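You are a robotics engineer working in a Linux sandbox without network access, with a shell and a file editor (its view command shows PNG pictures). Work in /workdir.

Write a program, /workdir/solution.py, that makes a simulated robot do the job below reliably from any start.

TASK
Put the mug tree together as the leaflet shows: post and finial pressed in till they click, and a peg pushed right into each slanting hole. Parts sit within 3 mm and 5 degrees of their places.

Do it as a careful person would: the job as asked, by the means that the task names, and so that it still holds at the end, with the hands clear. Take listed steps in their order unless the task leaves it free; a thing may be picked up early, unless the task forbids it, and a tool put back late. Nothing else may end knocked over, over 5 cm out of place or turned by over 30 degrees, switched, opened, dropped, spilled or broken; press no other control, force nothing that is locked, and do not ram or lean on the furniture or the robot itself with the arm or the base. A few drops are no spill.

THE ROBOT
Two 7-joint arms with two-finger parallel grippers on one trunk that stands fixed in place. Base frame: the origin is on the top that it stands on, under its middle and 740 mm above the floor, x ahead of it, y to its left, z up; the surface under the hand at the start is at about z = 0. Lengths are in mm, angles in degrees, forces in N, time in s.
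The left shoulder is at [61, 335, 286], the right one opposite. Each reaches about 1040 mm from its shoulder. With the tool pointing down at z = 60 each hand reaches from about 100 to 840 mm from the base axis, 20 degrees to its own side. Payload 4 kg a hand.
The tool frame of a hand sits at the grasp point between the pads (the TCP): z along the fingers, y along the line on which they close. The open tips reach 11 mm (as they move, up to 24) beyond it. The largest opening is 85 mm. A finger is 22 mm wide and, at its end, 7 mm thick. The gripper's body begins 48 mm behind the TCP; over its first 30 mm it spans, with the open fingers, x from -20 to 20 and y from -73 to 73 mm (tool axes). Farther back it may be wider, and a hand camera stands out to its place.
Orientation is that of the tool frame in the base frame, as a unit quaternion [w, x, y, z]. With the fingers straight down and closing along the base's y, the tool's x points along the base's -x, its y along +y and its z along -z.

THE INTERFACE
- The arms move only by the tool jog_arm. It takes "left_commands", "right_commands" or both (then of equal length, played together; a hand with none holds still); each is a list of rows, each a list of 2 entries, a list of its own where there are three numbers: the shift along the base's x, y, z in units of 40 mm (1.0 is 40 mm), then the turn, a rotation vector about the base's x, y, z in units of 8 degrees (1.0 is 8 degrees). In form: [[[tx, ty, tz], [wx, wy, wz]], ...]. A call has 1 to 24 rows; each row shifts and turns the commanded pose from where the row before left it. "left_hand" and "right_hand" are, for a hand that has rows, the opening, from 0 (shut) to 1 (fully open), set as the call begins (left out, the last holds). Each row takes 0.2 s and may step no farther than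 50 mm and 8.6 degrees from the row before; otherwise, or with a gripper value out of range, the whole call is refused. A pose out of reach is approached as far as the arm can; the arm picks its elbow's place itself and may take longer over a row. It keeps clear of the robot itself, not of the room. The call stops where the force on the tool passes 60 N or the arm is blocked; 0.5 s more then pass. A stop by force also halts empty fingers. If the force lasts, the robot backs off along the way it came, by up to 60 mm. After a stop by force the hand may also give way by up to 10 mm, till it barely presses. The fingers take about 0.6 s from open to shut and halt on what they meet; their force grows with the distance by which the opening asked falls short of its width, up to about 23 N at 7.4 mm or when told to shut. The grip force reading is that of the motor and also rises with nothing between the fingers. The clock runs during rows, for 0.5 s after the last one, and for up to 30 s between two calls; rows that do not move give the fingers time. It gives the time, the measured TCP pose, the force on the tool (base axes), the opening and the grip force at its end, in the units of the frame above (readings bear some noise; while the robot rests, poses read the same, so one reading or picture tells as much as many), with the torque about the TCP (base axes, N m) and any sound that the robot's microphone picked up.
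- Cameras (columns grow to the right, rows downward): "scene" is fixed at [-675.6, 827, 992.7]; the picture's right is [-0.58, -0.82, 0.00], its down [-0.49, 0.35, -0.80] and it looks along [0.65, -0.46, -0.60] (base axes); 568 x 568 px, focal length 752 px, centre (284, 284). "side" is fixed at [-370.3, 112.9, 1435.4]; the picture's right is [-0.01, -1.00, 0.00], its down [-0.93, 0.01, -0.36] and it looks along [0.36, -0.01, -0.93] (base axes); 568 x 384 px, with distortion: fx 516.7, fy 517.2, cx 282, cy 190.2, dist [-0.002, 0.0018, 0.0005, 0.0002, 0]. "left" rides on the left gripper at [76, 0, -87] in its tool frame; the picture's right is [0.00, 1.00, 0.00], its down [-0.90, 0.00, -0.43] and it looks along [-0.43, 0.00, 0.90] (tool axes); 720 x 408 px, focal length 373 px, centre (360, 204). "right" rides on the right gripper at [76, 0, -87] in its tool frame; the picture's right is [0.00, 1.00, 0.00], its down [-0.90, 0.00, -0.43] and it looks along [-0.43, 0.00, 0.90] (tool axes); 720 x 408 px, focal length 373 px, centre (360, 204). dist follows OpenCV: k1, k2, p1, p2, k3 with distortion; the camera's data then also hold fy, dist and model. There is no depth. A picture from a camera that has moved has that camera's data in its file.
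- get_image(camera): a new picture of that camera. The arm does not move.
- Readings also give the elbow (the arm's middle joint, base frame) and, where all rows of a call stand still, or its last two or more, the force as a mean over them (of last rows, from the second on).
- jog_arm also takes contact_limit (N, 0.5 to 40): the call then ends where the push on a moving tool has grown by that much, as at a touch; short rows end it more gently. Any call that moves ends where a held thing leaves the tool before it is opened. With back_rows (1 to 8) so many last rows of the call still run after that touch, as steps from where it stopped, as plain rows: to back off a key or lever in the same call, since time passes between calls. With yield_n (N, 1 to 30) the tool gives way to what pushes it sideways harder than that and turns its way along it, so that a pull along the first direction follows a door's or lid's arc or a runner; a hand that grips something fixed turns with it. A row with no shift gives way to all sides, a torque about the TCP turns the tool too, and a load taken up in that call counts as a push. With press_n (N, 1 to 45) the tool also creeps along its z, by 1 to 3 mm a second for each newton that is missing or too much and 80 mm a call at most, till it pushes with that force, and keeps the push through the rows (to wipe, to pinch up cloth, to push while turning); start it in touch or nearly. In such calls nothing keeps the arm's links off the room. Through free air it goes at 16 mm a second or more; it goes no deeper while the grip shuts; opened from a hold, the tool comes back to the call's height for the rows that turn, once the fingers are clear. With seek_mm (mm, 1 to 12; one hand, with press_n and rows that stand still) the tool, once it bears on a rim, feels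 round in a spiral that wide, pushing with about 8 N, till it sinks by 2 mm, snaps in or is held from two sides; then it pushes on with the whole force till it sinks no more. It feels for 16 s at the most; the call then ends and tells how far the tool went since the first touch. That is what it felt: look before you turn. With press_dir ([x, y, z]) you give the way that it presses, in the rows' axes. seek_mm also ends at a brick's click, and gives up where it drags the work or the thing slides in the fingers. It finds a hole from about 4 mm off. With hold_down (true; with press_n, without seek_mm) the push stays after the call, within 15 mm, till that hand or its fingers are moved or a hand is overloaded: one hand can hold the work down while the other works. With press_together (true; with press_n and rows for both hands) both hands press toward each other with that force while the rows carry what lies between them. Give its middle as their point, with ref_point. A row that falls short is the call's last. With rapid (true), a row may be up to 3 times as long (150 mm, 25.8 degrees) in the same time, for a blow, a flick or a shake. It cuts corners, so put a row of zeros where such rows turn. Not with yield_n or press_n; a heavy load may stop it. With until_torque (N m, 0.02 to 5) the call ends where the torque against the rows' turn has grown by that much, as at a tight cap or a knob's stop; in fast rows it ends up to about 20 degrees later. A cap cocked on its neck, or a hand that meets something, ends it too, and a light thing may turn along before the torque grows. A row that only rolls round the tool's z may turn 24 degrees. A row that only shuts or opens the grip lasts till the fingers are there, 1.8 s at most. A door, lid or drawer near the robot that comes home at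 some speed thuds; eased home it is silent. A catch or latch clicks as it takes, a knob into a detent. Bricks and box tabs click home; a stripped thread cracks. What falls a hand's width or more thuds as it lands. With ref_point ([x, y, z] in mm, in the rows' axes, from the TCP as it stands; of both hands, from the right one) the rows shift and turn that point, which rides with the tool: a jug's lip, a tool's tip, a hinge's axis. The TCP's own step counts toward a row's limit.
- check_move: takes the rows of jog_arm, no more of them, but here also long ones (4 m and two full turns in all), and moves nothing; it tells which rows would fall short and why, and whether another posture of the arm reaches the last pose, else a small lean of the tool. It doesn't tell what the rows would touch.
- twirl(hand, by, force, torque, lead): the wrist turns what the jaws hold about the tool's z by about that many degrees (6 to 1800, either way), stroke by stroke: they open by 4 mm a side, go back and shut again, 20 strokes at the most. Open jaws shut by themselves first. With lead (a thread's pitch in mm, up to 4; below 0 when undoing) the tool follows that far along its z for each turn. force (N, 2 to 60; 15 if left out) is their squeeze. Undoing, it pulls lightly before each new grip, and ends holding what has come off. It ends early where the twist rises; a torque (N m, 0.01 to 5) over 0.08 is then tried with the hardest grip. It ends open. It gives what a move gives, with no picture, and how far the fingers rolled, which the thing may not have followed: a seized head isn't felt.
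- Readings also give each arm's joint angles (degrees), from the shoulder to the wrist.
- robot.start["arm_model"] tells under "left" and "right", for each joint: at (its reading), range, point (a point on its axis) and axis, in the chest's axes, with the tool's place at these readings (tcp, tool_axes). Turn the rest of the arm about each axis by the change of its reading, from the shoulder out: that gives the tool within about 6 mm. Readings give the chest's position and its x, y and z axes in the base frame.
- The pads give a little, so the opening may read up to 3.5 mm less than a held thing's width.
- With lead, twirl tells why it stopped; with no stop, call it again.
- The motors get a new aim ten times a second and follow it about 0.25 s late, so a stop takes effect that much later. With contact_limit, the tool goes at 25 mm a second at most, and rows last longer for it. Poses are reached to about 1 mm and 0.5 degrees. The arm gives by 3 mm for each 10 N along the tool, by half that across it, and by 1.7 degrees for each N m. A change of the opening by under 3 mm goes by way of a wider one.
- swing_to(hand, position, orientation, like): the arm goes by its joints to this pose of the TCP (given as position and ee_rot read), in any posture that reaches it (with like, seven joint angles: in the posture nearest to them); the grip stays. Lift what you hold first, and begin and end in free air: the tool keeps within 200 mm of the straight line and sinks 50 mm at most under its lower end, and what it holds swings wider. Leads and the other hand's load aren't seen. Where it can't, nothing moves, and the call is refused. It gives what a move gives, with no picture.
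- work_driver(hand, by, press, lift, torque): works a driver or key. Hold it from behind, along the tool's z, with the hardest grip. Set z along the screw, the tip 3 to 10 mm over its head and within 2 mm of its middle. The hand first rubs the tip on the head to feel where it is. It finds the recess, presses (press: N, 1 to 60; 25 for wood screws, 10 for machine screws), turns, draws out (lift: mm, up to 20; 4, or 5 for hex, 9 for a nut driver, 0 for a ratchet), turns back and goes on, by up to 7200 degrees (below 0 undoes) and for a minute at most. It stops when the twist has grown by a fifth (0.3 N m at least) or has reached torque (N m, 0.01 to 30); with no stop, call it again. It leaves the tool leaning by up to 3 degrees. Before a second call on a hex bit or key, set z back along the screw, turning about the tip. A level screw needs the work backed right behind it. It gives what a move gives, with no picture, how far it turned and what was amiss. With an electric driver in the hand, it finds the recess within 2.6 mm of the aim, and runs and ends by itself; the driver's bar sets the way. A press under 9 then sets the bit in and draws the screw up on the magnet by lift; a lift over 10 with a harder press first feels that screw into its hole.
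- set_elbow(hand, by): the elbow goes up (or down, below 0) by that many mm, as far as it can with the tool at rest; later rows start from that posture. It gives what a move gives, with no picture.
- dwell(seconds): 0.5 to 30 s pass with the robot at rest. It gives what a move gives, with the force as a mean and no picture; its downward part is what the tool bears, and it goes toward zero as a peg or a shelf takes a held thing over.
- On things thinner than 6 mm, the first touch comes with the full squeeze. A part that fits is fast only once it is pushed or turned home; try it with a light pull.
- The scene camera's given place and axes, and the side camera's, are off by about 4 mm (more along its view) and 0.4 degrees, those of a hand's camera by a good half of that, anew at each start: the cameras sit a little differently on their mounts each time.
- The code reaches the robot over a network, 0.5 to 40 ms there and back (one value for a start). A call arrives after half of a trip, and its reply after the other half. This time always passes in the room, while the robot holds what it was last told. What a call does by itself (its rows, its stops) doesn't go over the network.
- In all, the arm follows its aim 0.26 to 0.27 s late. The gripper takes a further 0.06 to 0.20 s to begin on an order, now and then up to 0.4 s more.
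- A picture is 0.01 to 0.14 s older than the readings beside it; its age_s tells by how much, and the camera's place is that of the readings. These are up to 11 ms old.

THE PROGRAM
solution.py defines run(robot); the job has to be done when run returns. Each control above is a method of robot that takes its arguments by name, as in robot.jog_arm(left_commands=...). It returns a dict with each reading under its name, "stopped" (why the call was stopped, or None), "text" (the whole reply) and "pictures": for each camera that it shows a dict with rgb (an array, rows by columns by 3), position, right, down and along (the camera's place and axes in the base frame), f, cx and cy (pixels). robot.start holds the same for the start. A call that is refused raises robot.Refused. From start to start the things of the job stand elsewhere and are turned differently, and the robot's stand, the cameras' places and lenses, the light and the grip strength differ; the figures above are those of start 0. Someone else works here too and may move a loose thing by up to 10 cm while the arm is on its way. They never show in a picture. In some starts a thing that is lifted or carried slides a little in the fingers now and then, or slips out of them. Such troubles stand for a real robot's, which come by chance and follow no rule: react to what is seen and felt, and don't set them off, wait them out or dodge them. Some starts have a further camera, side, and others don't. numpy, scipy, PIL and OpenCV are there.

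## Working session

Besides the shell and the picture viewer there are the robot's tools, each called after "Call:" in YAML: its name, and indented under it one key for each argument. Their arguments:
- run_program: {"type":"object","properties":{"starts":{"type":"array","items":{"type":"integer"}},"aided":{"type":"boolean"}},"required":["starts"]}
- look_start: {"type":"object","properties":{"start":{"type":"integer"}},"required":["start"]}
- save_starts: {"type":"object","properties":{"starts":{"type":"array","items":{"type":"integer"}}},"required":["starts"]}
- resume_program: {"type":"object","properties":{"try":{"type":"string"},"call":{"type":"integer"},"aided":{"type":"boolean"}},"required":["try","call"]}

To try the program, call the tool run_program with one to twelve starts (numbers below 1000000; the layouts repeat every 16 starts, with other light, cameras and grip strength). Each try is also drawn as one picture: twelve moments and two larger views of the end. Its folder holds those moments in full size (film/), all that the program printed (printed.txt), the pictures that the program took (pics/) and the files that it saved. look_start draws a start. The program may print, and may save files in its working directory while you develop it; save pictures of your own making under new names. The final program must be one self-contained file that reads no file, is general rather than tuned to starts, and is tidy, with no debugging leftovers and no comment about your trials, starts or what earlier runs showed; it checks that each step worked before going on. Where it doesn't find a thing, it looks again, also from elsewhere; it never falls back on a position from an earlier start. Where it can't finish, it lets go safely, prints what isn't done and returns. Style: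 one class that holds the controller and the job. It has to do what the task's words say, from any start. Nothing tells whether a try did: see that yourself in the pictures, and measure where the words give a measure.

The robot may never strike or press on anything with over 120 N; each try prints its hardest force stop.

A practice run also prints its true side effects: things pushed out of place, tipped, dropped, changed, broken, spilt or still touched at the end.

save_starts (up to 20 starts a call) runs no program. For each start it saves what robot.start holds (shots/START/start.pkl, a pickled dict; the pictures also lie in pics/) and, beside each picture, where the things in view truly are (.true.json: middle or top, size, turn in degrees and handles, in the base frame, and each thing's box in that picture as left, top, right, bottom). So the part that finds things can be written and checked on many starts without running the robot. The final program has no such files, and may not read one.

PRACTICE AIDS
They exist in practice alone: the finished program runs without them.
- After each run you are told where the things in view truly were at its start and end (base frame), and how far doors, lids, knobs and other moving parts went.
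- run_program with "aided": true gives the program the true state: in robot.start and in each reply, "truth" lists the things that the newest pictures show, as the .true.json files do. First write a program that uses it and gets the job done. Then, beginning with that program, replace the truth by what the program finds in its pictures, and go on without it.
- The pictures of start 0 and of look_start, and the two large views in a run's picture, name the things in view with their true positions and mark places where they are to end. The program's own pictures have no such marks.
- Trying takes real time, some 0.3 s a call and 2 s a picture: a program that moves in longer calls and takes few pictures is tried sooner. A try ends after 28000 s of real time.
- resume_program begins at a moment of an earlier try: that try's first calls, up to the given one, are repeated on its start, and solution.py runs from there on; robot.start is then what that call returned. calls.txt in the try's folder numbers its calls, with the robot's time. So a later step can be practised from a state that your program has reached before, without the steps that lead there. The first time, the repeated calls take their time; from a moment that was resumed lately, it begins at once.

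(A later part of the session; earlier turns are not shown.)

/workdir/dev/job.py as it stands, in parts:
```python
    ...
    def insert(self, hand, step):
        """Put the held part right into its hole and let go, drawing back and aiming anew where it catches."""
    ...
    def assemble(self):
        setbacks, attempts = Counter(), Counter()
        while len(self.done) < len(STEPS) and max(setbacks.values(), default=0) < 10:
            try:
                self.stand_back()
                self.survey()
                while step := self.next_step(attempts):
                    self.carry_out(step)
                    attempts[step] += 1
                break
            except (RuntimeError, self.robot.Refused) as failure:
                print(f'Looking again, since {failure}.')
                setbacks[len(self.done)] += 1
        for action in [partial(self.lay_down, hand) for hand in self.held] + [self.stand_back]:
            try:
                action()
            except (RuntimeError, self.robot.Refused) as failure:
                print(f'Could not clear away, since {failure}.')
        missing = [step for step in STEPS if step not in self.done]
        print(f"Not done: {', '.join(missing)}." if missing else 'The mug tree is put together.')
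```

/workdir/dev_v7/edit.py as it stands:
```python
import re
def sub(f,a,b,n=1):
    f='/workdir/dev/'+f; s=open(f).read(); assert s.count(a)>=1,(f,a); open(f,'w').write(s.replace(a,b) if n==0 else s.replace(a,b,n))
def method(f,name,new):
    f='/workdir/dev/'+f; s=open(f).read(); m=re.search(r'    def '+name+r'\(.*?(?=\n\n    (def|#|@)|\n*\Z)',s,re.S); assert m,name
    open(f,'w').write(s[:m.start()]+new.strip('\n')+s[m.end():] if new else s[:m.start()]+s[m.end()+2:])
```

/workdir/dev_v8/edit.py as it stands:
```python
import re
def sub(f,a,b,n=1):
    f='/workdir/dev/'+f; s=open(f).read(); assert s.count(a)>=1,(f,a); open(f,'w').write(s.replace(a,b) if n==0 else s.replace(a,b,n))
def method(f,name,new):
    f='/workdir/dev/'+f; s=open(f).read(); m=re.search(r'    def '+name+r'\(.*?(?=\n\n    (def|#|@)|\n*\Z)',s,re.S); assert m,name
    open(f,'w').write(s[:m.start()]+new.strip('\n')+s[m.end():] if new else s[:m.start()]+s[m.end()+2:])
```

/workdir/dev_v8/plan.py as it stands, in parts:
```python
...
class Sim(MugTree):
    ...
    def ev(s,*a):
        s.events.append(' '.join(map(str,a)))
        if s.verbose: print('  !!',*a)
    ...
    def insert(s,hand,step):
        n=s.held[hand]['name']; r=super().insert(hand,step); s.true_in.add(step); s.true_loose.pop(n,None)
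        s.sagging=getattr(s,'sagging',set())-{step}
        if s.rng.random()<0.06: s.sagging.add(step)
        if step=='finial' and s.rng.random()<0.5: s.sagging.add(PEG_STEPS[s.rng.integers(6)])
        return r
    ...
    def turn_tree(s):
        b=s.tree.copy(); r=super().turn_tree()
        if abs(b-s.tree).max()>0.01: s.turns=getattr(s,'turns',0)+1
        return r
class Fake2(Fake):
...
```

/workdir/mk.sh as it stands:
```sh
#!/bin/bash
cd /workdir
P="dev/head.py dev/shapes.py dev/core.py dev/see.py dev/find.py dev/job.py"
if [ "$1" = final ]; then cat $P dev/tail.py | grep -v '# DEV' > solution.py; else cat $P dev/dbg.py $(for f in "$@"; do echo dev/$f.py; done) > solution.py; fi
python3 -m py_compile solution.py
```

```bash
cd /workdir/dev && python3 - <<'EOF'
s=open('plan.py').read()
s=s.replace("""        if abs(b-s.tree).max()>0.01: s.turns=getattr(s,'turns',0)+1
""","""        if abs(b-s.tree).max()>0.01: s.turns=getattr(s,'turns',0)+1; s.ev('turn',len(s.done),(s.tree-b)[:2,3].round())
""")
s=s.replace("if s.rng.random()<0.06: s.sagging.add(step)","if s.rng.random()<0.15: s.sagging.add(step)")
open('plan.py','w').write(s)
EOF
rm -rf /tmp/snap; mkdir /tmp/snap; cp head.py shapes.py core.py see.py find.py job.py /tmp/snap/
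(SRC=/tmp/snap timeout 570 python3 plan.py l 9 25 41 57 73 > /tmp/pa.txt 2>&1 &) ; SRC=/tmp/snap timeout 570 python3 plan.py l 15 11 27 31 8 > /tmp/pb.txt 2>&1; sleep 5; cat /tmp/pa.txt /tmp/pb.txt
```

```text
   9 L 9 tree [128.  35.] OK   swings 165 turns 1 cpu 95 route 19s [(86, 21), (1, 1), (1, 0)] watch 57 3.0  ['turn 1 [40.  0.]']
  25 L 9 tree [138.  60.] OK   swings 143 turns 1 cpu 92 route 20s [(79, 15), (2, 3), (3, 0)] watch 30 3.1  ['turn 1 [40.  0.]']
  41 L 9 tree [128.  35.] OK   swings 136 turns 1 cpu 76 route 14s [(72, 16), (2, 0), (0, 0)] watch 64 3.0  ['turn 1 [40. -0.]']
  57 L 9 tree [158. -20.] OK   swings 131 turns 1 cpu 81 route 19s [(78, 45), (3, 1), (1, 0)] watch 48 2.9  ['turn 1 [-0. -0.]']
  15 L15 tree [ 204. -442.] OK   swings 122 turns 1 cpu 79 route 8s [(73, 4), (1, 0), (0, 0)] watch 9 3.4  ['turn 1 [ 20. -35.]']
  11 L11 tree [143.  45.] OK   swings 143 turns 1 cpu 109 route 43s [(78, 57), (3, 10), (1, 1)] watch 12 3.4  ['turn 1 [40.  0.]', 'noroute right watch from the side 3s']
  27 L11 tree [153.  50.] OK   swings 128 turns 1 cpu 72 route 17s [(78, 31), (0, 2), (0, 0)] watch 14 3.2  ['turn 1 [0. 0.]']
  31 L15 tree [ 219. -397.] OK   swings 159 turns 1 cpu 77 route 8s [(91, 5), (1, 0), (0, 0)] watch 38 2.7  ['turn 1 [40.  0.]']
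   8 L 8 tree [161.  31.] OK   swings 128 turns 1 cpu 57 route 9s [(78, 12), (0, 1), (0, 0)] watch 24 3.3  ['turn 1 [-0.  0.]']
```

```bash
cd /workdir && cat dev/res.py; ls runs/038_start89/ck*; grep -n "^34[0-3]\b" runs/038_start89/calls.txt | cut -c1-200; head -5 runs/038_start89/calls.txt | cut -c1-200
```

```text
CHECK=True
def run(robot):
    import gzip
    class R: pass
    s=Dev.__new__(Dev); s.robot,s.now=robot,robot.start; t=time.time()
    s.__dict__.update(pickle.load(gzip.open(RESUME,'rb'))); s.relief=s.relief.astype(np.float32)
    for d in (s.loose,s.held):
        for p in d.values(): p['shape']=globals()[p['shape'].upper()]
    sb,sv=s.stand_back,s.survey
    def once(name):
        def f(): del s.__dict__[name]
        s.__dict__[name]=f
    once('stand_back'); once('survey')
    try: s.assemble()
    except Exception: log(traceback.format_exc()); print(traceback.format_exc()[-600:])
    log('END',sorted(s.done),time.time()-t,time.process_time(),tr(s.now))
runs/038_start89/ck148.gz
runs/038_start89/ck217.gz
runs/038_start89/ck282.gz
runs/038_start89/ck341.gz
runs/038_start89/ck39.gz
runs/038_start89/ck417.gz
runs/038_start89/ck490.gz
runs/038_start89/ck593.gz
runs/038_start89/ck641.gz
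runs/038_start89/ck686.gz
runs/038_start89/ck761.gz
runs/038_start89/ck83.gz
runs/038_start89/ck860.gz
runs/038_start89/ck907.gz
340:340 742.7 s jog_arm
341:341 744.1 s jog_arm
342:342 748.5 s swing_to
343:343 752.3 s swing_to
1 1.2 s jog_arm
2 2.6 s jog_arm
3 7.4 s swing_to
4 11.9 s swing_to
5 13.0 s dwell
```

```bash
cd /workdir && ./mk.sh res && echo "RESUME='/workdir/runs/038_start89/ck341.gz'" >> solution.py
```

```text
(no output)
```

Call:
resume_program:
  try: "038_start89"
  call: 341
  aided: true

```text
start 89: the program ran to its end; ended at 1602 s after 464 calls; force stops 0; side effects: none; picture: runs/039_start89/film.png
truly, at the start (base frame, mm): mug tree foot middle [128.0, 35.0, 11.0], turned -91.0 degrees; maple peg middle [12.0, 218.0, 45.0], turned -86.0 degrees; maple peg middle [14.0, 164.0, 45.0], turned -92.0 degrees; maple peg middle [67.0, 220.0, 45.0], turned -83.0 degrees; maple peg middle [69.0, 166.0, 45.0], turned -94.0 degrees; maple peg middle [122.0, 222.0, 45.0], turned -102.0 degrees; maple peg middle [124.0, 168.0, 45.0], turned -89.0 degrees; mug tree post middle [274.0, 66.0, 21.0], turned 2.0 degrees; maple finial middle [-1.0, -151.0, 24.0], turned 111.0 degrees; leaflet middle [391.0, 107.0, 133.0], turned -90.0 degrees; leaflet middle [447.0, 570.0, 133.0], turned -90.0 degrees; purple pen blank middle [255.0, 720.0, 44.0], turned -90.0 degrees; yellow pen blank middle [255.0, 420.0, 40.0], turned -90.0 degrees; left peg board middle [183.0, 720.0, 20.0], turned -90.0 degrees; post board middle [151.0, -132.0, 9.0], turned -82.0 degrees; end bushing middle [207.0, 420.0, 27.0], turned -90.0 degrees
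truly, at the end (base frame, mm): mug tree foot middle [155.0, 32.0, 11.0], turned -168.0 degrees; maple peg middle [121.0, 6.0, 165.0], turned -32.0 degrees; maple peg middle [195.0, 15.0, 111.0], turned 55.0 degrees; maple peg middle [115.0, 48.0, 111.0], turned -112.0 degrees; maple peg middle [161.0, -11.0, 219.0], turned -157.0 degrees; maple peg middle [149.0, 74.0, 219.0], turned -132.0 degrees; maple peg middle [189.0, 58.0, 165.0], turned 166.0 degrees; mug tree post middle [155.0, 32.0, 126.0], turned -22.0 degrees; maple finial middle [155.0, 32.0, 260.0], turned 135.0 degrees; yellow pen blank middle [255.0, 420.0, 40.0], turned -90.0 degrees; leaflet middle [447.0, 570.0, 133.0], turned -90.0 degrees; end bushing middle [207.0, 420.0, 27.0], turned -90.0 degrees; knurled mandrel nut middle [198.0, 345.0, 8.0], turned -90.0 degrees; right peg board middle [183.0, 420.0, 20.0], turned -90.0 degrees
Looking again, since no part for the upper peg 2 was within sight and reach.
The mug tree is put together.
```

```bash
cd /workdir && grep -n "effort\|judge\|FAILED\|^> \(carry\|turn\|survey\|shove\|lay\)\|cand\|best.*take" runs/039_start89/log.txt | cut -c1-250
```

```text
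1:> carry_out lower peg 2 call 341 t=739.5
2:> turn_tree call 341 t=739.5
3:  effort [ inf  inf  inf  inf  inf  inf 2.61 2.28  inf  inf  inf  inf  inf  inf  inf  inf  inf 2.76]
4:  effort [ inf  inf  inf  inf  inf 2.17 1.54 2.11  inf  inf  inf 2.3   inf  inf 2.33  inf 1.89 1.96]
43:  judge lower peg 2 OK  [0.6 0.  0.4] sag 4.02 aside +1.56 TRUE tilt 59 roll +7.9 tree [(-0.0)]
45:> carry_out lower peg 1 call 378 t=838.2
46:  effort [1.25]
49:  best right take the lower peg 1 [2.63 2.65 2.67] 12 12
95:  judge lower peg 1 OK  [0.1 0.  0.7] sag 3.53 aside +0.04 TRUE tilt 59 roll -3.9 tree [(-0.4)]
104:> carry_out middle peg 1 call 420 t=906.7
105:  effort [1.2]
108:  best left take the middle peg 1 [2.47 2.58 2.91] 7 7
160:  judge middle peg 1 OK  [ 0.5 -0.1  0.4] sag 3.78 aside -0.56 TRUE tilt 58 roll -0.1 tree [(1.1)]
167:> carry_out middle peg 2 call 466 t=970.1
168:  effort [1.44]
171:  best right take the middle peg 2 [2.87 2.89 3.06] 6 6
219:  judge middle peg 2 OK  [0.6 0.2 1.2] sag 3.40 aside +0.47 TRUE tilt 58 roll +0.8 tree [(-1.0)]
227:> carry_out upper peg 1 call 509 t=1036.5
228:  effort [1.74]
231:  best left take the upper peg 1 [2.83 3.7 ] 2 2
339:  judge upper peg 1 OK  [ 0.7 -0.2  1.2] sag 3.34 aside +2.25 TRUE tilt 59 roll +11.2 tree [(0.1)]
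346:> carry_out upper peg 2 call 568 t=1115.0
347:  effort [1.02]
349:FAILED fetch no part for the upper peg 2 was within sight and reach
351:> survey call 568 t=1115.0
394:  judge lower peg 1 BAD [-0.2 -0.3  0.9] sag 4.07 aside -1.82 TRUE tilt 59 roll -9.3 tree [(1.4)]
395:  judge lower peg 2 BAD [-0.  -0.3  0.3] sag 4.73 aside +1.80 TRUE tilt 60 roll -13.9 tree [(1.4)]
396:  judge middle peg 1 OK  [ 0.4 -0.   0.4] sag 3.77 aside -0.05 TRUE tilt 58 roll -0.5 tree [(1.4)]
397:  judge middle peg 2 OK  [ 0.1 -0.9  0.6] sag 3.60 aside -0.91 TRUE tilt 58 roll +3.1 tree [(1.4)]
398:  judge upper peg 1 BAD [ 0.2 -0.2  0.3] sag 4.18 aside +0.34 TRUE tilt 59 roll +11.8 tree [(1.4)]
399:  cand peg [(1.39, [269.0, 32.0, 8.0], 0.0), (1.27, [269.0, 31.0, 8.0], 0.0), (1.06, [260.0, 120.0, 8.0], 0.0), (1.0, [259.0, 120.0, 8.0], 0.0), (0.43, [-0.0, 325.0, 1.0], 1.0), (0.42, [-64.0, -182.0, 14.0], 0.2), (0.27, [46.0, -134.0, 36.0], -0.
400:  cand finial [(1.28, [-2.0, -151.0, 1.0], 1.0), (1.27, [-1.0, -151.0, 4.0], 1.0), (1.0, [-29.0, -161.0, 18.0], 0.0), (1.0, [-28.0, -160.0, 19.0], 0.1), (0.95, [11.0, -145.0, 18.0], -0.2), (0.95, [18.0, -145.0, 27.0], -0.2), (0.42, [265.0, 55.0, 
402:> carry_out lower peg 1 call 614 t=1214.4
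405:  best left take the lower peg 1 [1.18 1.26 2.68] 3 3
422:  judge lower peg 1 OK  [ 0.3 -0.1  0.5] sag 3.17 aside +0.85 TRUE tilt 58 roll +3.4 tree [(-0.5)]
432:> carry_out lower peg 2 call 638 t=1283.1
435:  best right take the lower peg 2 [2.97 3.06] 2 2
453:  judge lower peg 2 OK  [ 0.5 -0.2  0.2] sag 3.64 aside +0.27 TRUE tilt 58 roll -0.5 tree [(-0.5)]
463:> carry_out upper peg 1 call 663 t=1337.3
466:  best left take the upper peg 1 [1.14 2.12] 2 2
481:  judge upper peg 1 OK  [0.4 0.1 0.6] sag 2.26 aside +0.44 TRUE tilt 58 roll -2.1 tree [(0.5)]
488:> carry_out upper peg 2 call 682 t=1367.7
489:  effort [1.01]
492:  best right take the upper peg 2 [5.4  5.62 5.79] 8 8
531:  judge upper peg 2 OK  [-0.2 -0.2  1. ] sag 3.57 aside +0.19 TRUE tilt 59 roll -1.8 tree [(-0.5)]
559:  judge lower peg 1 OK  [0.  0.3 0.6] sag 3.79 aside +0.29 TRUE tilt 59 roll +6.4 tree [(-0.0)]
560:  judge lower peg 2 OK  [-0.1 -0.2 -0.1] sag 3.38 aside -0.00 TRUE tilt 58 roll -0.0 tree [(-0.0)]
561:  judge middle peg 1 OK  [0.5 0.1 0. ] sag 3.74 aside +0.13 TRUE tilt 58 roll -2.6 tree [(-0.0)]
562:  judge middle peg 2 OK  [ 0.1 -0.2  0.1] sag 3.58 aside +0.21 TRUE tilt 59 roll +5.1 tree [(-0.0)]
563:  judge upper peg 1 OK  [ 0.2 -0.   0.5] sag 3.54 aside -0.51 TRUE tilt 58 roll -2.1 tree [(-0.0)]
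564:  judge upper peg 2 OK  [ 0.2 -0.   0.6] sag 3.64 aside -0.20 TRUE tilt 59 roll -1.4 tree [(-0.0)]
566:> carry_out finial call 744 t=1489.7
569:  best left take the finial [2.35 2.39 2.47] 4 4
674:  judge lower peg 1 OK  [ 0.2 -0.   0.7] sag 4.06 aside +0.67 TRUE tilt 59 roll +6.7 tree [(0.0)]
675:  judge lower peg 2 OK  [ 0.2 -0.2  0.2] sag 3.49 aside -0.03 TRUE tilt 58 roll -0.0 tree [(0.0)]
676:  judge middle peg 1 OK  [0.5 0.1 0.2] sag 3.69 aside +0.17 TRUE tilt 58 roll -3.5 tree [(0.0)]
677:  judge middle peg 2 OK  [ 0.2 -0.3  0.2] sag 3.65 aside +0.31 TRUE tilt 59 roll +5.3 tree [(0.0)]
678:  judge upper peg 1 OK  [0.5 0.2 0.3] sag 3.62 aside -0.60 TRUE tilt 58 roll -2.0 tree [(0.0)]
679:  judge upper peg 2 OK  [ 0.4 -0.   0.6] sag 3.73 aside -0.52 TRUE tilt 59 roll -3.4 tree [(0.0)]
680:  judge finial OK  [-0.4 -0.1  0.6] sag -0.64 aside +0.08 
```

View /workdir/runs/039_start89/film.png

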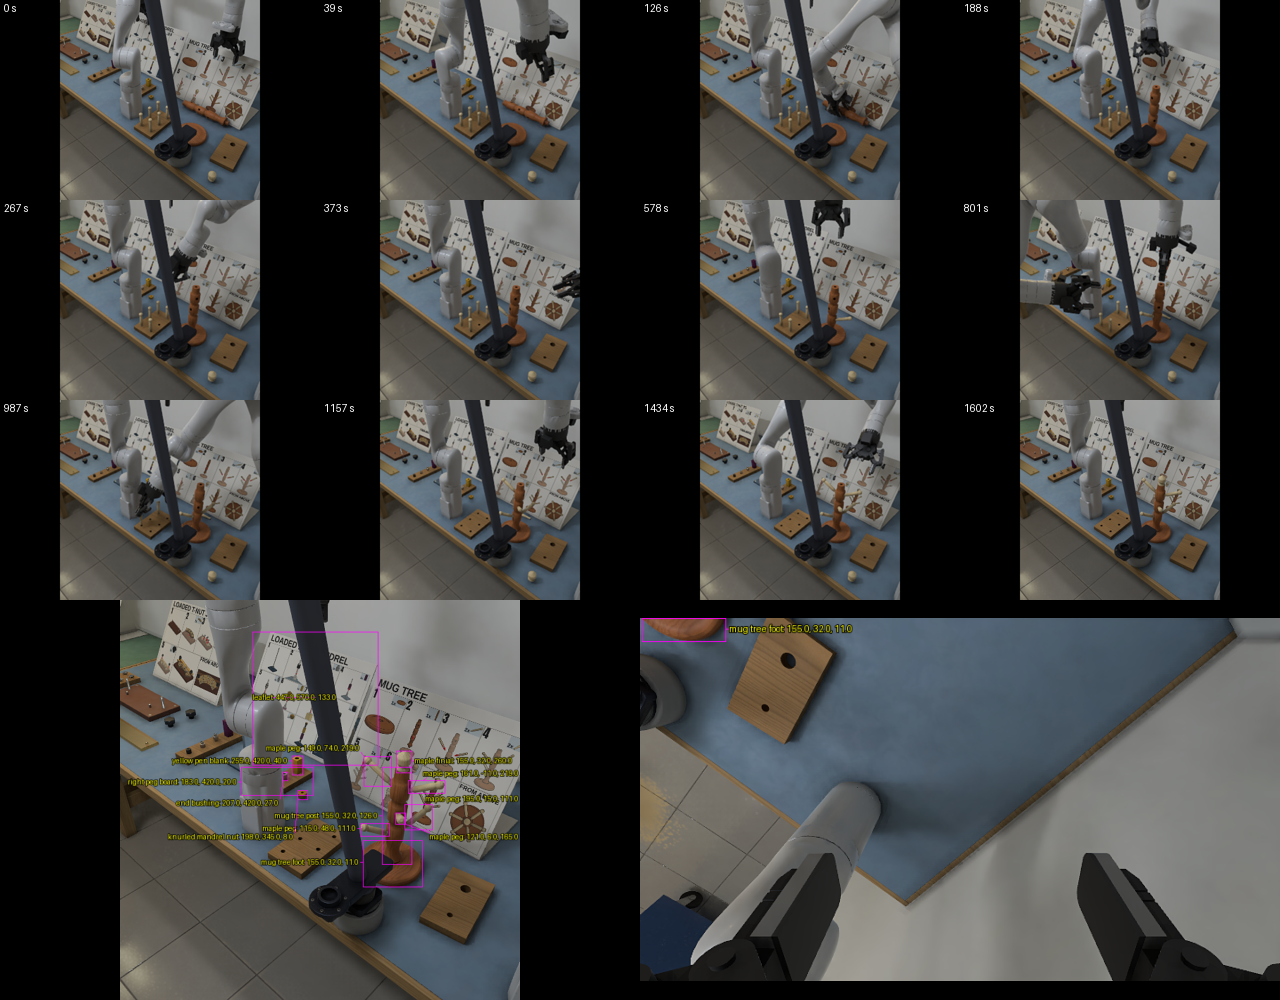

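```bash
cd /workdir && ls runs/039_start89/ runs/039_start89/film runs/039_start89/pics | head -70; sed -n 1,45p runs/039_start89/log.txt | cut -c1-200
```

```text
runs/039_start89/:
calls.txt
ck341.gz
ck378.gz
ck420.gz
ck466.gz
ck509.gz
ck568.gz
ck614.gz
ck638.gz
ck663.gz
ck682.gz
ck744.gz
film
film.png
fit091.jpg
fit094.jpg
fit095.jpg
fit096.jpg
fit097.jpg
fit098.jpg
fit099.jpg
fit100.jpg
fit101.jpg
fit102.jpg
fit103.jpg
fit104.jpg
fit105.jpg
fit106.jpg
fit107.jpg
fit108.jpg
fit109.jpg
fit110.jpg
fit111.jpg
fit112.jpg
fit113.jpg
fit114.jpg
fit115.jpg
fit116.jpg
fit117.jpg
fit118.jpg
fit119.jpg
fit120.jpg
fit121.jpg
fit122.jpg
fit123.jpg
fit124.jpg
fit125.jpg
fit126.jpg
fit127.jpg
fit128.jpg
fit129.jpg
fit130.jpg
fit131.jpg
fit132.jpg
fit133.jpg
fit134.jpg
fit135.jpg
fit136.jpg
fit137.jpg
fit138.jpg
fit139.jpg
fit140.jpg
fit141.jpg
fit142.jpg
fit143.jpg
fit144.jpg
fit145.jpg
fit146.jpg
fit147.jpg
> carry_out lower peg 2 call 341 t=739.5
> turn_tree call 341 t=739.5
  effort [ inf  inf  inf  inf  inf  inf 2.61 2.28  inf  inf  inf  inf  inf  inf  inf  inf  inf 2.76]
  effort [ inf  inf  inf  inf  inf 2.17 1.54 2.11  inf  inf  inf 2.3   inf  inf 2.33  inf 1.89 1.96]
    342 jog_a r right_hand=0.52 t=749.9 [320.0, -324.2, 429.8] F [-0.3, 0.9, -0.5] o 44.3 q [2, -7, 0, 91, 0, 96, -136]  
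  best right turn the tree [0.78 0.8  0.85] 12 12
    343 swing r t=754.1 [126.0, 35.9, 298.7] F [0.1, -0.5, -0.6] o 44.3 q [79, 10, -1, 97, 0, 73, -110]  
  fit91 [345] tree [114.4  31.8   0. ] el 90.0 az 133.0 yaw 6.7 share 0.77/150 d [-12.66  -1.79   0.01  -0.03  -0.02  -1.73] err [ 0.4 -0.2  0. ] 0 8.0
    346 jog_a r right_hand=0.52 t=756.3 [114.4, 31.3, 298.5] F [0.1, 0.1, 0.1] o 44.3 q [80, 9, -2, 98, 0, 73, -112]  
    347 jog_a r contact_limit=8.00 t=759.0 [113.4, 31.7, 244.5] F [0.3, 0.5, -0.3] o 44.3 q [80, 12, -2, 105, 1, 63, -112]  
    348 jog_a r right_hand=0.00 t=761.0 [113.4, 31.7, 244.3] F [0.0, -0.5, 0.0] o 28.9 q [80, 12, -2, 105, 1, 63, -112]  
    349 jog_a r t=762.7 [153.9, 31.7, 250.1] F [0.2, 0.2, -2.3] o 28.9 q [78, 12, 3, 104, -1, 64, -134]  
    350 jog_a r t=763.9 [153.8, 31.8, 244.8] F [-0.3, -0.4, -2.9] o 28.9 q [78, 13, 3, 104, -1, 63, -134]  
    351 jog_a r right_hand=0.52 t=765.6 [153.3, 31.7, 244.0] F [0.1, -0.4, -0.2] o 44.4 q [78, 13, 3, 104, -1, 63, -135]  
    352 jog_a r t=767.2 [153.3, 31.4, 299.8] F [-0.4, 0.1, 0.5] o 44.4 q [78, 10, 3, 97, -1, 73, -135]  
> inspect call 352 t=767.2
  best left watch from the side [1.24 1.27 1.53] 291 1284
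    353 swing l t=772.3 [276.8, 320.9, 322.2] F [0.2, -0.4, -0.8] o 84.8 q [-18, 8, 3, 105, -16, 97, 43]  
    354 swing l t=776.2 [238.7, 239.1, 294.4] F [0.6, 0.0, -0.1] o 84.8 q [-22, 22, 5, 120, -31, 98, -19]  
    355 swing l t=777.7 [238.3, 175.8, 230.9] F [0.2, 0.5, -0.6] o 84.8 q [-15, 29, 1, 128, -40, 82, -16]  
  best left watch from the side [1.37 1.57 1.8 ] 291 1284
    358 swing l t=785.4 [238.1, 239.7, 295.0] F [0.0, 0.2, 0.7] o 84.8 q [-22, 22, 5, 120, -31, 98, -19]  
    359 swing l t=789.2 [276.6, 321.1, 323.0] F [-0.6, -0.3, 0.5] o 84.8 q [-20, 8, 0, 104, -16, 97, 42]  
    360 swing l t=793.1 [320.0, 395.8, 430.2] F [0.5, -0.9, 0.3] o 84.8 q [-18, -6, -2, 89, 0, 96, 105]  
    361 swing l t=796.9 [-80.6, 492.3, 355.6] F [0.1, 1.1, -0.4] o 84.8 q [-26, -25, 70, 103, 20, 102, 98]  
    362 swing l t=800.6 [-69.6, 152.6, 249.4] F [-1.2, 0.0, 0.4] o 84.8 q [-40, -44, 136, 117, 39, 110, 89]  
    363 swing l t=802.0 [7.7, 114.8, 219.9] F [-0.4, -0.1, -0.3] o 84.8 q [-48, -44, 139, 131, 47, 99, 86]  
  best left stand aside [1.18 1.19 1.24] 48 96
    366 swing l t=807.2 [-128.3, 461.0, 357.9] F [0.1, 0.2, 0.2] o 84.8 q [-32, -24, 73, 102, 24, 104, 99]  
    367 swing l t=810.8 [320.4, 455.6, 493.3] F [-0.6, -0.2, 0.5] o 84.8 q [-13, -2, 12, 74, 0, 108, 116]  
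    368 swing l t=812.3 [319.9, 391.6, 429.7] F [0.0, -0.1, -0.6] o 84.8 q [-8, -6, 5, 90, 1, 96, 103]  
  best right watch from the side [3.37 3.42 3.44] 312 1284
    369 swing r t=818.8 [259.9, -72.3, 353.3] F [0.3, 0.6, 0.5] o 44.4 q [13, 15, 1, 104, -42, 95, -48]  
    370 swing r t=820.2 [259.9, -72.0, 263.2] F [-0.1, 0.5, -0.1] o 44.4 q [13, 23, 1, 113, -43, 83, -37]  
  best right watch from the side [3.79 3.86 3.9 ] 312 1284
    373 swing r t=826.3 [93.9, -206.0, 228.7] F [0.0, 0.2, 0.2] o 44.4 q [18, 20, -61, 122, 6, 81, 10]  
    374 swing r t=829.8 [70.0, -53.6, 294.6] F [0.2, -0.6, -0.9] o 44.4 q [23, 19, -124, 131, 54, 80, 55]  
  best right stand aside [1.15 1.16 1.21] 48 96
    377 swing r t=834.8 [248.2, -182.3, 312.6] F [0.0, -0.7, 0.2] o 44.4 q [12, 6, -61, 111, 27, 88, 50]  
    378 swing r t=838.2 [320.1, -327.6, 429.7] F [0.4, -0.1, 0.2] o 44.4 q [0, -7, 0, 91, 0, 97, 45]  
  fit92 [357, 365, 372] tree [154.6  32.5  -0.1] el 90.0 az -34.2 yaw -23.4 share 0.79/831 d [-0.92  0.08 -0.06  0.    0.02 -0.  ] err [ 0.6 -0.6 -0.1] 0 -22.0
  fit93 [357, 365, 372] tree [154.5  32.5  -0.2] el 90.0 az -95.4 yaw -22.0 share 0.76/925 d [-0.13 -0.   -0.21  0.02  0.   -0.13] err [ 0.5 -0.5 -0.2] 0 -22.0
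  judge lower peg 2 OK  [0.6 0.  0.4] sag 4.02 aside +1.56 TRUE tilt 59 roll +7.9 tree [(-0.0)]
< carry_out cpu 21.8
> carry_out lower peg 1 call 378 t=838.2
```

View /workdir/runs/039_start89/fit001.jpg

```text
The path /workdir/runs/039_start89/fit001.jpg does not exist. Please provide a valid path.
```

View /workdir/runs/039_start89/fit091.jpg

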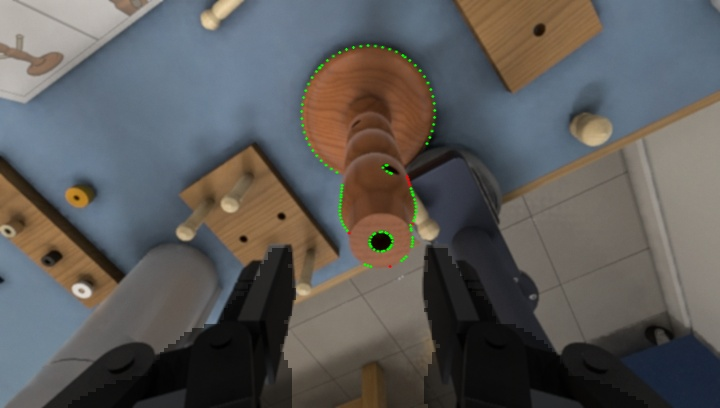

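```bash
cd /workdir && python3 - <<'EOF'
import sys; sys.path.insert(0,'/workdir/dev')
from edit import *
sub('job.py','''            except (RuntimeError, self.robot.Refused) as failure:
                print(f'Looking again''','''            except (RuntimeError, ValueError, self.robot.Refused) as failure:
                print(f'Looking again''')
EOF
rm -rf dev_v9; cp -r dev dev_v9; ./mk.sh ck
```

```text
(no output)
```

Call:
run_program:
  starts: [57,73,75,79,86,88,94,97]
  aided: true

```text
start 57: the program ran to its end; ended at 1164 s after 679 calls; force stops 0; side effects: none; picture: runs/040_start57/film.png
truly, at the start (base frame, mm): mug tree foot middle [128.0, 35.0, 11.0], turned -91.0 degrees; maple peg middle [12.0, 218.0, 45.0], turned -86.0 degrees; maple peg middle [14.0, 164.0, 45.0], turned -92.0 degrees; maple peg middle [67.0, 220.0, 45.0], turned -83.0 degrees; maple peg middle [69.0, 166.0, 45.0], turned -94.0 degrees; maple peg middle [122.0, 222.0, 45.0], turned -102.0 degrees; maple peg middle [124.0, 168.0, 45.0], turned -89.0 degrees; mug tree post middle [274.0, 66.0, 21.0], turned 2.0 degrees; maple finial middle [-1.0, -151.0, 24.0], turned 111.0 degrees; leaflet middle [447.0, 570.0, 133.0], turned -90.0 degrees; leaflet middle [391.0, 107.0, 133.0], turned -90.0 degrees; yellow pen blank middle [255.0, 420.0, 40.0], turned -90.0 degrees; end bushing middle [207.0, 420.0, 27.0], turned -90.0 degrees; purple pen blank middle [255.0, 720.0, 44.0], turned -90.0 degrees; right peg board middle [183.0, 420.0, 20.0], turned -90.0 degrees; black spacer middle [159.0, 420.0, 25.0], turned -90.0 degrees
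truly, at the end (base frame, mm): mug tree foot middle [168.0, 19.0, 11.0], turned -72.0 degrees; maple peg middle [128.0, 4.0, 219.0], turned -24.0 degrees; maple peg middle [208.0, 35.0, 219.0], turned 108.0 degrees; maple peg middle [161.0, -23.0, 111.0], turned -12.0 degrees; maple peg middle [175.0, 61.0, 111.0], turned -106.0 degrees; maple peg middle [135.0, 47.0, 165.0], turned -39.0 degrees; maple peg middle [201.0, -8.0, 165.0], turned 50.0 degrees; mug tree post middle [168.0, 19.0, 126.0], turned 82.0 degrees; maple finial middle [168.0, 19.0, 260.0], turned 148.0 degrees; yellow pen blank middle [255.0, 420.0, 40.0], turned -90.0 degrees; leaflet middle [447.0, 570.0, 133.0], turned -90.0 degrees; end bushing middle [207.0, 420.0, 27.0], turned -90.0 degrees; black spacer middle [159.0, 420.0, 25.0], turned -90.0 degrees; knurled mandrel nut middle [198.0, 345.0, 8.0], turned -90.0 degrees; right peg board middle [183.0, 420.0, 20.0], turned -90.0 degrees; leaflet middle [391.0, 107.0, 133.0], turned -90.0 degrees
Looking again, since the lower peg 1 will not go in.
The mug tree is put together.

start 73: the program ran to its end; ended at 881 s after 504 calls; force stops 0; side effects: none; picture: runs/040_start73/film.png
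truly, at the start (base frame, mm): mug tree foot middle [128.0, 35.0, 11.0], turned -91.0 degrees; maple peg middle [12.0, 218.0, 45.0], turned -86.0 degrees; maple peg middle [14.0, 164.0, 45.0], turned -92.0 degrees; maple peg middle [67.0, 220.0, 45.0], turned -83.0 degrees; maple peg middle [69.0, 166.0, 45.0], turned -94.0 degrees; maple peg middle [122.0, 222.0, 45.0], turned -102.0 degrees; maple peg middle [124.0, 168.0, 45.0], turned -89.0 degrees; mug tree post middle [274.0, 66.0, 21.0], turned 2.0 degrees; maple finial middle [-1.0, -151.0, 24.0], turned 111.0 degrees; leaflet middle [447.0, 570.0, 133.0], turned -90.0 degrees; leaflet middle [391.0, 107.0, 133.0], turned -90.0 degrees; yellow pen blank middle [255.0, 420.0, 40.0], turned -90.0 degrees; end bushing middle [207.0, 420.0, 27.0], turned -90.0 degrees; purple pen blank middle [255.0, 720.0, 44.0], turned -90.0 degrees; right peg board middle [183.0, 420.0, 20.0], turned -90.0 degrees; black spacer middle [159.0, 420.0, 25.0], turned -90.0 degrees
truly, at the end (base frame, mm): mug tree foot middle [172.0, 36.0, 11.0], turned -171.0 degrees; maple peg middle [178.0, -7.0, 220.0], turned 111.0 degrees; maple peg middle [164.0, 78.0, 219.0], turned 23.0 degrees; maple peg middle [138.0, 10.0, 165.0], turned -32.0 degrees; maple peg middle [212.0, 20.0, 111.0], turned 70.0 degrees; maple peg middle [205.0, 62.0, 165.0], turned 167.0 degrees; maple peg middle [132.0, 52.0, 111.0], turned -97.0 degrees; mug tree post middle [172.0, 36.0, 126.0], turned -21.0 degrees; maple finial middle [172.0, 36.0, 260.0], turned 135.0 degrees; yellow pen blank middle [255.0, 420.0, 40.0], turned -90.0 degrees; leaflet middle [447.0, 570.0, 133.0], turned -90.0 degrees; end bushing middle [207.0, 420.0, 27.0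], turned -90.0 degrees; black spacer middle [159.0, 420.0, 25.0], turned -90.0 degrees; knurled mandrel nut middle [198.0, 345.0, 8.0], turned -90.0 degrees; right peg board middle [183.0, 420.0, 20.0], turned -90.0 degrees
The mug tree is put together.

start 75: the program ran to its end; ended at 738 s after 421 calls; force stops 0; side effects: none; picture: runs/040_start75/film.png
truly, at the start (base frame, mm): mug tree foot middle [144.0, 45.0, 11.0], turned 95.0 degrees; maple peg middle [42.0, 227.0, 45.0], turned -83.0 degrees; maple peg middle [48.0, 174.0, 45.0], turned -83.0 degrees; maple peg middle [96.0, 234.0, 45.0], turned -83.0 degrees; maple peg middle [103.0, 180.0, 45.0], turned -83.0 degrees; maple peg middle [151.0, 240.0, 45.0], turned -83.0 degrees; maple peg middle [157.0, 186.0, 45.0], turned -83.0 degrees; mug tree post middle [278.0, -48.0, 120.0], turned 140.0 degrees; maple finial middle [59.0, -107.0, 32.0], turned -87.0 degrees; leaflet middle [472.0, 75.0, 133.0], turned -84.0 degrees; leaflet middle [447.0, 570.0, 133.0], turned -90.0 degrees; yellow pen blank middle [255.0, 420.0, 40.0], turned -90.0 degrees; end bushing middle [207.0, 420.0, 27.0], turned -90.0 degrees; purple pen blank middle [255.0, 720.0, 44.0], turned -90.0 degrees; right peg board middle [183.0, 420.0, 20.0], turned -90.0 degrees; black spacer middle [159.0, 420.0, 25.0], turned -90.0 degrees
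truly, at the end (base frame, mm): mug tree foot middle [145.0, 45.0, 11.0], turned 95.0 degrees; maple peg middle [150.0, 2.0, 219.0], turned 95.0 degrees; maple peg middle [106.0, 62.0, 111.0], turned -98.0 degrees; maple peg middle [141.0, 87.0, 219.0], turned -133.0 degrees; maple peg middle [110.0, 20.0, 165.0], turned -55.0 degrees; maple peg middle [180.0, 69.0, 165.0], turned 169.0 degrees; maple peg middle [184.0, 27.0, 111.0], turned 68.0 degrees; mug tree post middle [145.0, 45.0, 126.0], turned 156.0 degrees; maple finial middle [145.0, 45.0, 260.0], turned -66.0 degrees; yellow pen blank middle [255.0, 420.0, 40.0], turned -90.0 degrees; leaflet middle [447.0, 570.0, 133.0], turned -90.0 degrees; end bushing middle [207.0, 420.0, 27.0], turned -90.0 degrees; black spacer middle [159.0, 420.0, 25.0], turned -90.0 degrees; knurled mandrel nut middle [198.0, 345.0, 8.0], turned -90.0 degrees; right peg board middle [183.0, 420.0, 20.0], turned -90.0 degrees
The mug tree is put together.

start 79: the program ran to its end; ended at 1544 s after 887 calls; force stops 0; side effects: none; picture: runs/040_start79/film.png
truly, at the start (base frame, mm): mug tree foot middle [205.0, -441.0, 11.0], turned -22.0 degrees; maple peg middle [148.0, -241.0, 45.0], turned -78.0 degrees; maple peg middle [159.0, -293.0, 45.0], turned -78.0 degrees; maple peg middle [201.0, -229.0, 45.0], turned -78.0 degrees; maple peg middle [213.0, -282.0, 45.0], turned -78.0 degrees; maple peg middle [255.0, -218.0, 45.0], turned -78.0 degrees; maple peg middle [267.0, -270.0, 45.0], turned -78.0 degrees; mug tree post middle [214.0, -722.0, 120.0], turned 105.0 degrees; maple finial middle [114.0, -778.0, 24.0], turned -180.0 degrees; leaflet middle [449.0, -496.0, 133.0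], turned -80.0 degrees; leaflet middle [447.0, 70.0, 133.0], turned -90.0 degrees; post board middle [128.0, -630.0, 9.0], turned -90.0 degrees; yellow pen blank middle [255.0, -80.0, 40.0], turned -90.0 degrees; end bushing middle [207.0, -80.0, 27.0], turned -90.0 degrees
truly, at the end (base frame, mm): mug tree foot middle [209.0, -442.0, 11.0], turned -61.0 degrees; maple peg middle [225.0, -482.0, 219.0], turned -1.0 degrees; maple peg middle [194.0, -402.0, 219.0], turned -158.0 degrees; maple peg middle [181.0, -475.0, 165.0], turned -22.0 degrees; maple peg middle [235.0, -408.0, 165.0], turned 164.0 degrees; maple peg middle [166.0, -435.0, 111.0], turned -173.0 degrees; maple peg middle [251.0, -448.0, 111.0], turned -98.0 degrees; mug tree post middle [209.0, -442.0, 126.0], turned -9.0 degrees; maple finial middle [209.0, -442.0, 260.0], turned -144.0 degrees; yellow pen blank middle [255.0, -80.0, 40.0], turned -90.0 degrees; end bushing middle [207.0, -80.0, 27.0], turned -90.0 degrees; black spacer middle [159.0, -80.0, 25.0], turned -90.0 degrees; nylon washer middle [111.0, -80.0, 29.0], turned -90.0 degrees; right peg board middle [183.0, -80.0, 20.0], turned -90.0 degrees; knurled mandrel nut middle [198.0, -155.0, 8.0], turned -90.0 degrees; leaflet middle [447.0, 70.0, 133.0], turned -90.0 degrees
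Looking again, since the right arm finds no way to put in the upper peg 1.
Looking again, since the right arm finds no way to put in the upper peg 1.
Looking again, since the right arm finds no way to put in the upper peg 1.
Looking again, since the right arm finds no way to put in the upper peg 1.
The mug tree is put together.

start 86: the program ran to its end; ended at 716 s after 390 calls; force stops 0; side effects: none; picture: runs/040_start86/film.png
truly, at the start (base frame, mm): mug tree foot middle [162.0, 46.0, 11.0], turned -166.0 degrees; maple peg middle [158.0, 252.0, 45.0], turned -90.0 degrees; maple peg middle [158.0, 198.0, 45.0], turned -90.0 degrees; maple peg middle [213.0, 252.0, 45.0], turned -90.0 degrees; maple peg middle [213.0, 198.0, 45.0], turned -90.0 degrees; maple peg middle [268.0, 252.0, 45.0], turned -90.0 degrees; maple peg middle [268.0, 198.0, 45.0], turned -90.0 degrees; mug tree post middle [133.0, -224.0, 120.0], turned -23.0 degrees; maple finial middle [0.0, -238.0, 24.0], turned 141.0 degrees; leaflet middle [465.0, 43.0, 133.0], turned -86.0 degrees; leaflet middle [447.0, 570.0, 133.0], turned -90.0 degrees; yellow pen blank middle [255.0, 420.0, 40.0], turned -90.0 degrees; post board middle [128.0, -130.0, 9.0], turned -90.0 degrees; dowel board middle [213.0, 225.0, 9.0], turned -90.0 degrees; end bushing middle [207.0, 420.0, 27.0], turned -90.0 degrees; right peg board middle [183.0, 420.0, 20.0], turned -90.0 degrees
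truly, at the end (base frame, mm): mug tree foot middle [164.0, 45.0, 11.0], turned -166.0 degrees; maple peg middle [124.0, 29.0, 219.0], turned -85.0 degrees; maple peg middle [203.0, 62.0, 219.0], turned 99.0 degrees; maple peg middle [198.0, 19.0, 165.0], turned 36.0 degrees; maple peg middle [158.0, 3.0, 111.0], turned -8.0 degrees; maple peg middle [130.0, 71.0, 165.0], turned -88.0 degrees; maple peg middle [170.0, 87.0, 111.0], turned -50.0 degrees; mug tree post middle [164.0, 45.0, 126.0], turned -98.0 degrees; maple finial middle [164.0, 45.0, 260.0], turned -152.0 degrees; yellow pen blank middle [255.0, 420.0, 40.0], turned -90.0 degrees; leaflet middle [447.0, 570.0, 133.0], turned -90.0 degrees; end bushing middle [207.0, 420.0, 27.0], turned -90.0 degrees; black spacer middle [159.0, 420.0, 25.0], turned -90.0 degrees; knurled mandrel nut middle [198.0, 345.0, 8.0], turned -90.0 degrees; right peg board middle [183.0, 420.0, 20.0], turned -90.0 degrees
The mug tree is put together.

start 88: the program ran to its end; ended at 671 s after 404 calls; force stops 0; side effects: none; picture: runs/040_start88/film.png
truly, at the start (base frame, mm): mug tree foot middle [161.0, 31.0, 11.0], turned 0.0 degrees; maple peg middle [86.0, 206.0, 45.0], turned -79.0 degrees; maple peg middle [96.0, 153.0, 45.0], turned -79.0 degrees; maple peg middle [140.0, 216.0, 45.0], turned -79.0 degrees; maple peg middle [150.0, 163.0, 45.0], turned -79.0 degrees; maple peg middle [194.0, 226.0, 45.0], turned -79.0 degrees; maple peg middle [204.0, 173.0, 45.0], turned -79.0 degrees; mug tree post middle [151.0, -205.0, 120.0], turned -62.0 degrees; maple finial middle [82.0, -226.0, 24.0], turned -148.0 degrees; leaflet middle [438.0, 23.0, 133.0], turned -91.0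 degrees; leaflet middle [447.0, 570.0, 133.0], turned -90.0 degrees; yellow pen blank middle [255.0, 420.0, 40.0], turned -90.0 degrees; end bushing middle [207.0, 420.0, 27.0], turned -90.0 degrees; right peg board middle [183.0, 420.0, 20.0], turned -90.0 degrees; knurled mandrel nut middle [198.0, 345.0, 8.0], turned -90.0 degrees; black spacer middle [159.0, 420.0, 25.0], turned -90.0 degrees
truly, at the end (base frame, mm): mug tree foot middle [159.0, 32.0, 11.0], turned -60.0 degrees; maple peg middle [166.0, -10.0, 219.0], turned -9.0 degrees; maple peg middle [152.0, 74.0, 219.0], turned -130.0 degrees; maple peg middle [125.0, 6.0, 165.0], turned -11.0 degrees; maple peg middle [192.0, 59.0, 165.0], turned 171.0 degrees; maple peg middle [119.0, 48.0, 111.0], turned -70.0 degrees; maple peg middle [199.0, 17.0, 111.0], turned -154.0 degrees; mug tree post middle [159.0, 32.0, 126.0], turned 159.0 degrees; maple finial middle [159.0, 32.0, 260.0], turned -149.0 degrees; yellow pen blank middle [255.0, 420.0, 40.0], turned -90.0 degrees; leaflet middle [447.0, 570.0, 133.0], turned -90.0 degrees; end bushing middle [207.0, 420.0, 27.0], turned -90.0 degrees; black spacer middle [159.0, 420.0, 25.0], turned -90.0 degrees; knurled mandrel nut middle [198.0, 345.0, 8.0], turned -90.0 degrees; right peg board middle [183.0, 420.0, 20.0], turned -90.0 degrees
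The mug tree is put together.

start 94: the program ran to its end; ended at 684 s after 396 calls; force stops 0; side effects: none; picture: runs/040_start94/film.png
truly, at the start (base frame, mm): mug tree foot middle [158.0, 12.0, 11.0], turned 73.0 degrees; maple peg middle [136.0, 263.0, 45.0], turned -94.0 degrees; maple peg middle [132.0, 209.0, 45.0], turned -94.0 degrees; maple peg middle [191.0, 259.0, 45.0], turned -94.0 degrees; maple peg middle [187.0, 205.0, 45.0], turned -94.0 degrees; maple peg middle [245.0, 255.0, 45.0], turned -94.0 degrees; maple peg middle [241.0, 201.0, 45.0], turned -94.0 degrees; mug tree post middle [183.0, -170.0, 122.0], turned -93.0 degrees; maple finial middle [103.0, -166.0, 32.0], turned -93.0 degrees; leaflet middle [397.0, 570.0, 133.0], turned -90.0 degrees; leaflet middle [442.0, 64.0, 133.0], turned -94.0 degrees; yellow pen blank middle [205.0, 420.0, 40.0], turned -90.0 degrees; dowel board middle [189.0, 232.0, 9.0], turned -94.0 degrees; end bushing middle [157.0, 420.0, 27.0], turned -90.0 degrees; post board middle [148.0, -168.0, 9.0], turned -93.0 degrees; right peg board middle [133.0, 420.0, 20.0], turned -90.0 degrees
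truly, at the end (base frame, mm): mug tree foot middle [160.0, 11.0, 11.0], turned 153.0 degrees; maple peg middle [161.0, 54.0, 219.0], turned -139.0 degrees; maple peg middle [159.0, -32.0, 219.0], turned -1.0 degrees; maple peg middle [198.0, 31.0, 165.0], turned 136.0 degrees; maple peg middle [123.0, -10.0, 165.0], turned -45.0 degrees; maple peg middle [198.0, -10.0, 111.0], turned 44.0 degrees; maple peg middle [124.0, 33.0, 111.0], turned -78.0 degrees; mug tree post middle [160.0, 11.0, 126.0], turned -30.0 degrees; maple finial middle [160.0, 11.0, 260.0], turned -48.0 degrees; leaflet middle [397.0, 570.0, 133.0], turned -90.0 degrees; yellow pen blank middle [205.0, 420.0, 40.0], turned -90.0 degrees; end bushing middle [157.0, 420.0, 27.0], turned -90.0 degrees
The mug tree is put together.

start 97: the program ran to its end; ended at 730 s after 427 calls; force stops 0; side effects: none; picture: runs/040_start97/film.png
truly, at the start (base frame, mm): mug tree foot middle [238.0, 18.0, 11.0], turned 88.0 degrees; maple peg middle [-2.0, 160.0, 45.0], turned -80.0 degrees; maple peg middle [7.0, 107.0, 45.0], turned -80.0 degrees; maple peg middle [52.0, 170.0, 45.0], turned -80.0 degrees; maple peg middle [61.0, 117.0, 45.0], turned -80.0 degrees; maple peg middle [106.0, 179.0, 45.0], turned -80.0 degrees; maple peg middle [115.0, 126.0, 45.0], turned -80.0 degrees; mug tree post middle [249.0, -107.0, 120.0], turned 127.0 degrees; maple finial middle [17.0, -127.0, 32.0], turned -86.0 degrees; leaflet middle [446.0, -40.0, 133.0], turned -84.0 degrees; leaflet middle [447.0, 570.0, 133.0], turned -90.0 degrees; yellow pen blank middle [255.0, 420.0, 40.0], turned -90.0 degrees; end bushing middle [207.0, 420.0, 27.0], turned -90.0 degrees
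truly, at the end (base frame, mm): mug tree foot middle [240.0, 11.0, 11.0], turned 38.0 degrees; maple peg middle [204.0, -12.0, 220.0], turned -15.0 degrees; maple peg middle [276.0, 35.0, 219.0], turned 79.0 degrees; maple peg middle [202.0, 31.0, 165.0], turned -76.0 degrees; maple peg middle [242.0, -31.0, 111.0], turned 2.0 degrees; maple peg middle [278.0, -9.0, 165.0], turned -78.0 degrees; maple peg middle [239.0, 54.0, 111.0], turned -135.0 degrees; mug tree post middle [240.0, 11.0, 126.0], turned 92.0 degrees; maple finial middle [240.0, 11.0, 260.0], turned -38.0 degrees; yellow pen blank middle [255.0, 420.0, 40.0], turned -90.0 degrees; leaflet middle [447.0, 570.0, 133.0], turned -90.0 degrees; end bushing middle [207.0, 420.0, 27.0], turned -90.0 degrees; black spacer middle [159.0, 420.0, 25.0], turned -90.0 degrees; knurled mandrel nut middle [198.0, 345.0, 8.0], turned -90.0 degrees; right peg board middle [183.0, 420.0, 20.0], turned -90.0 degrees
The mug tree is put together.
```

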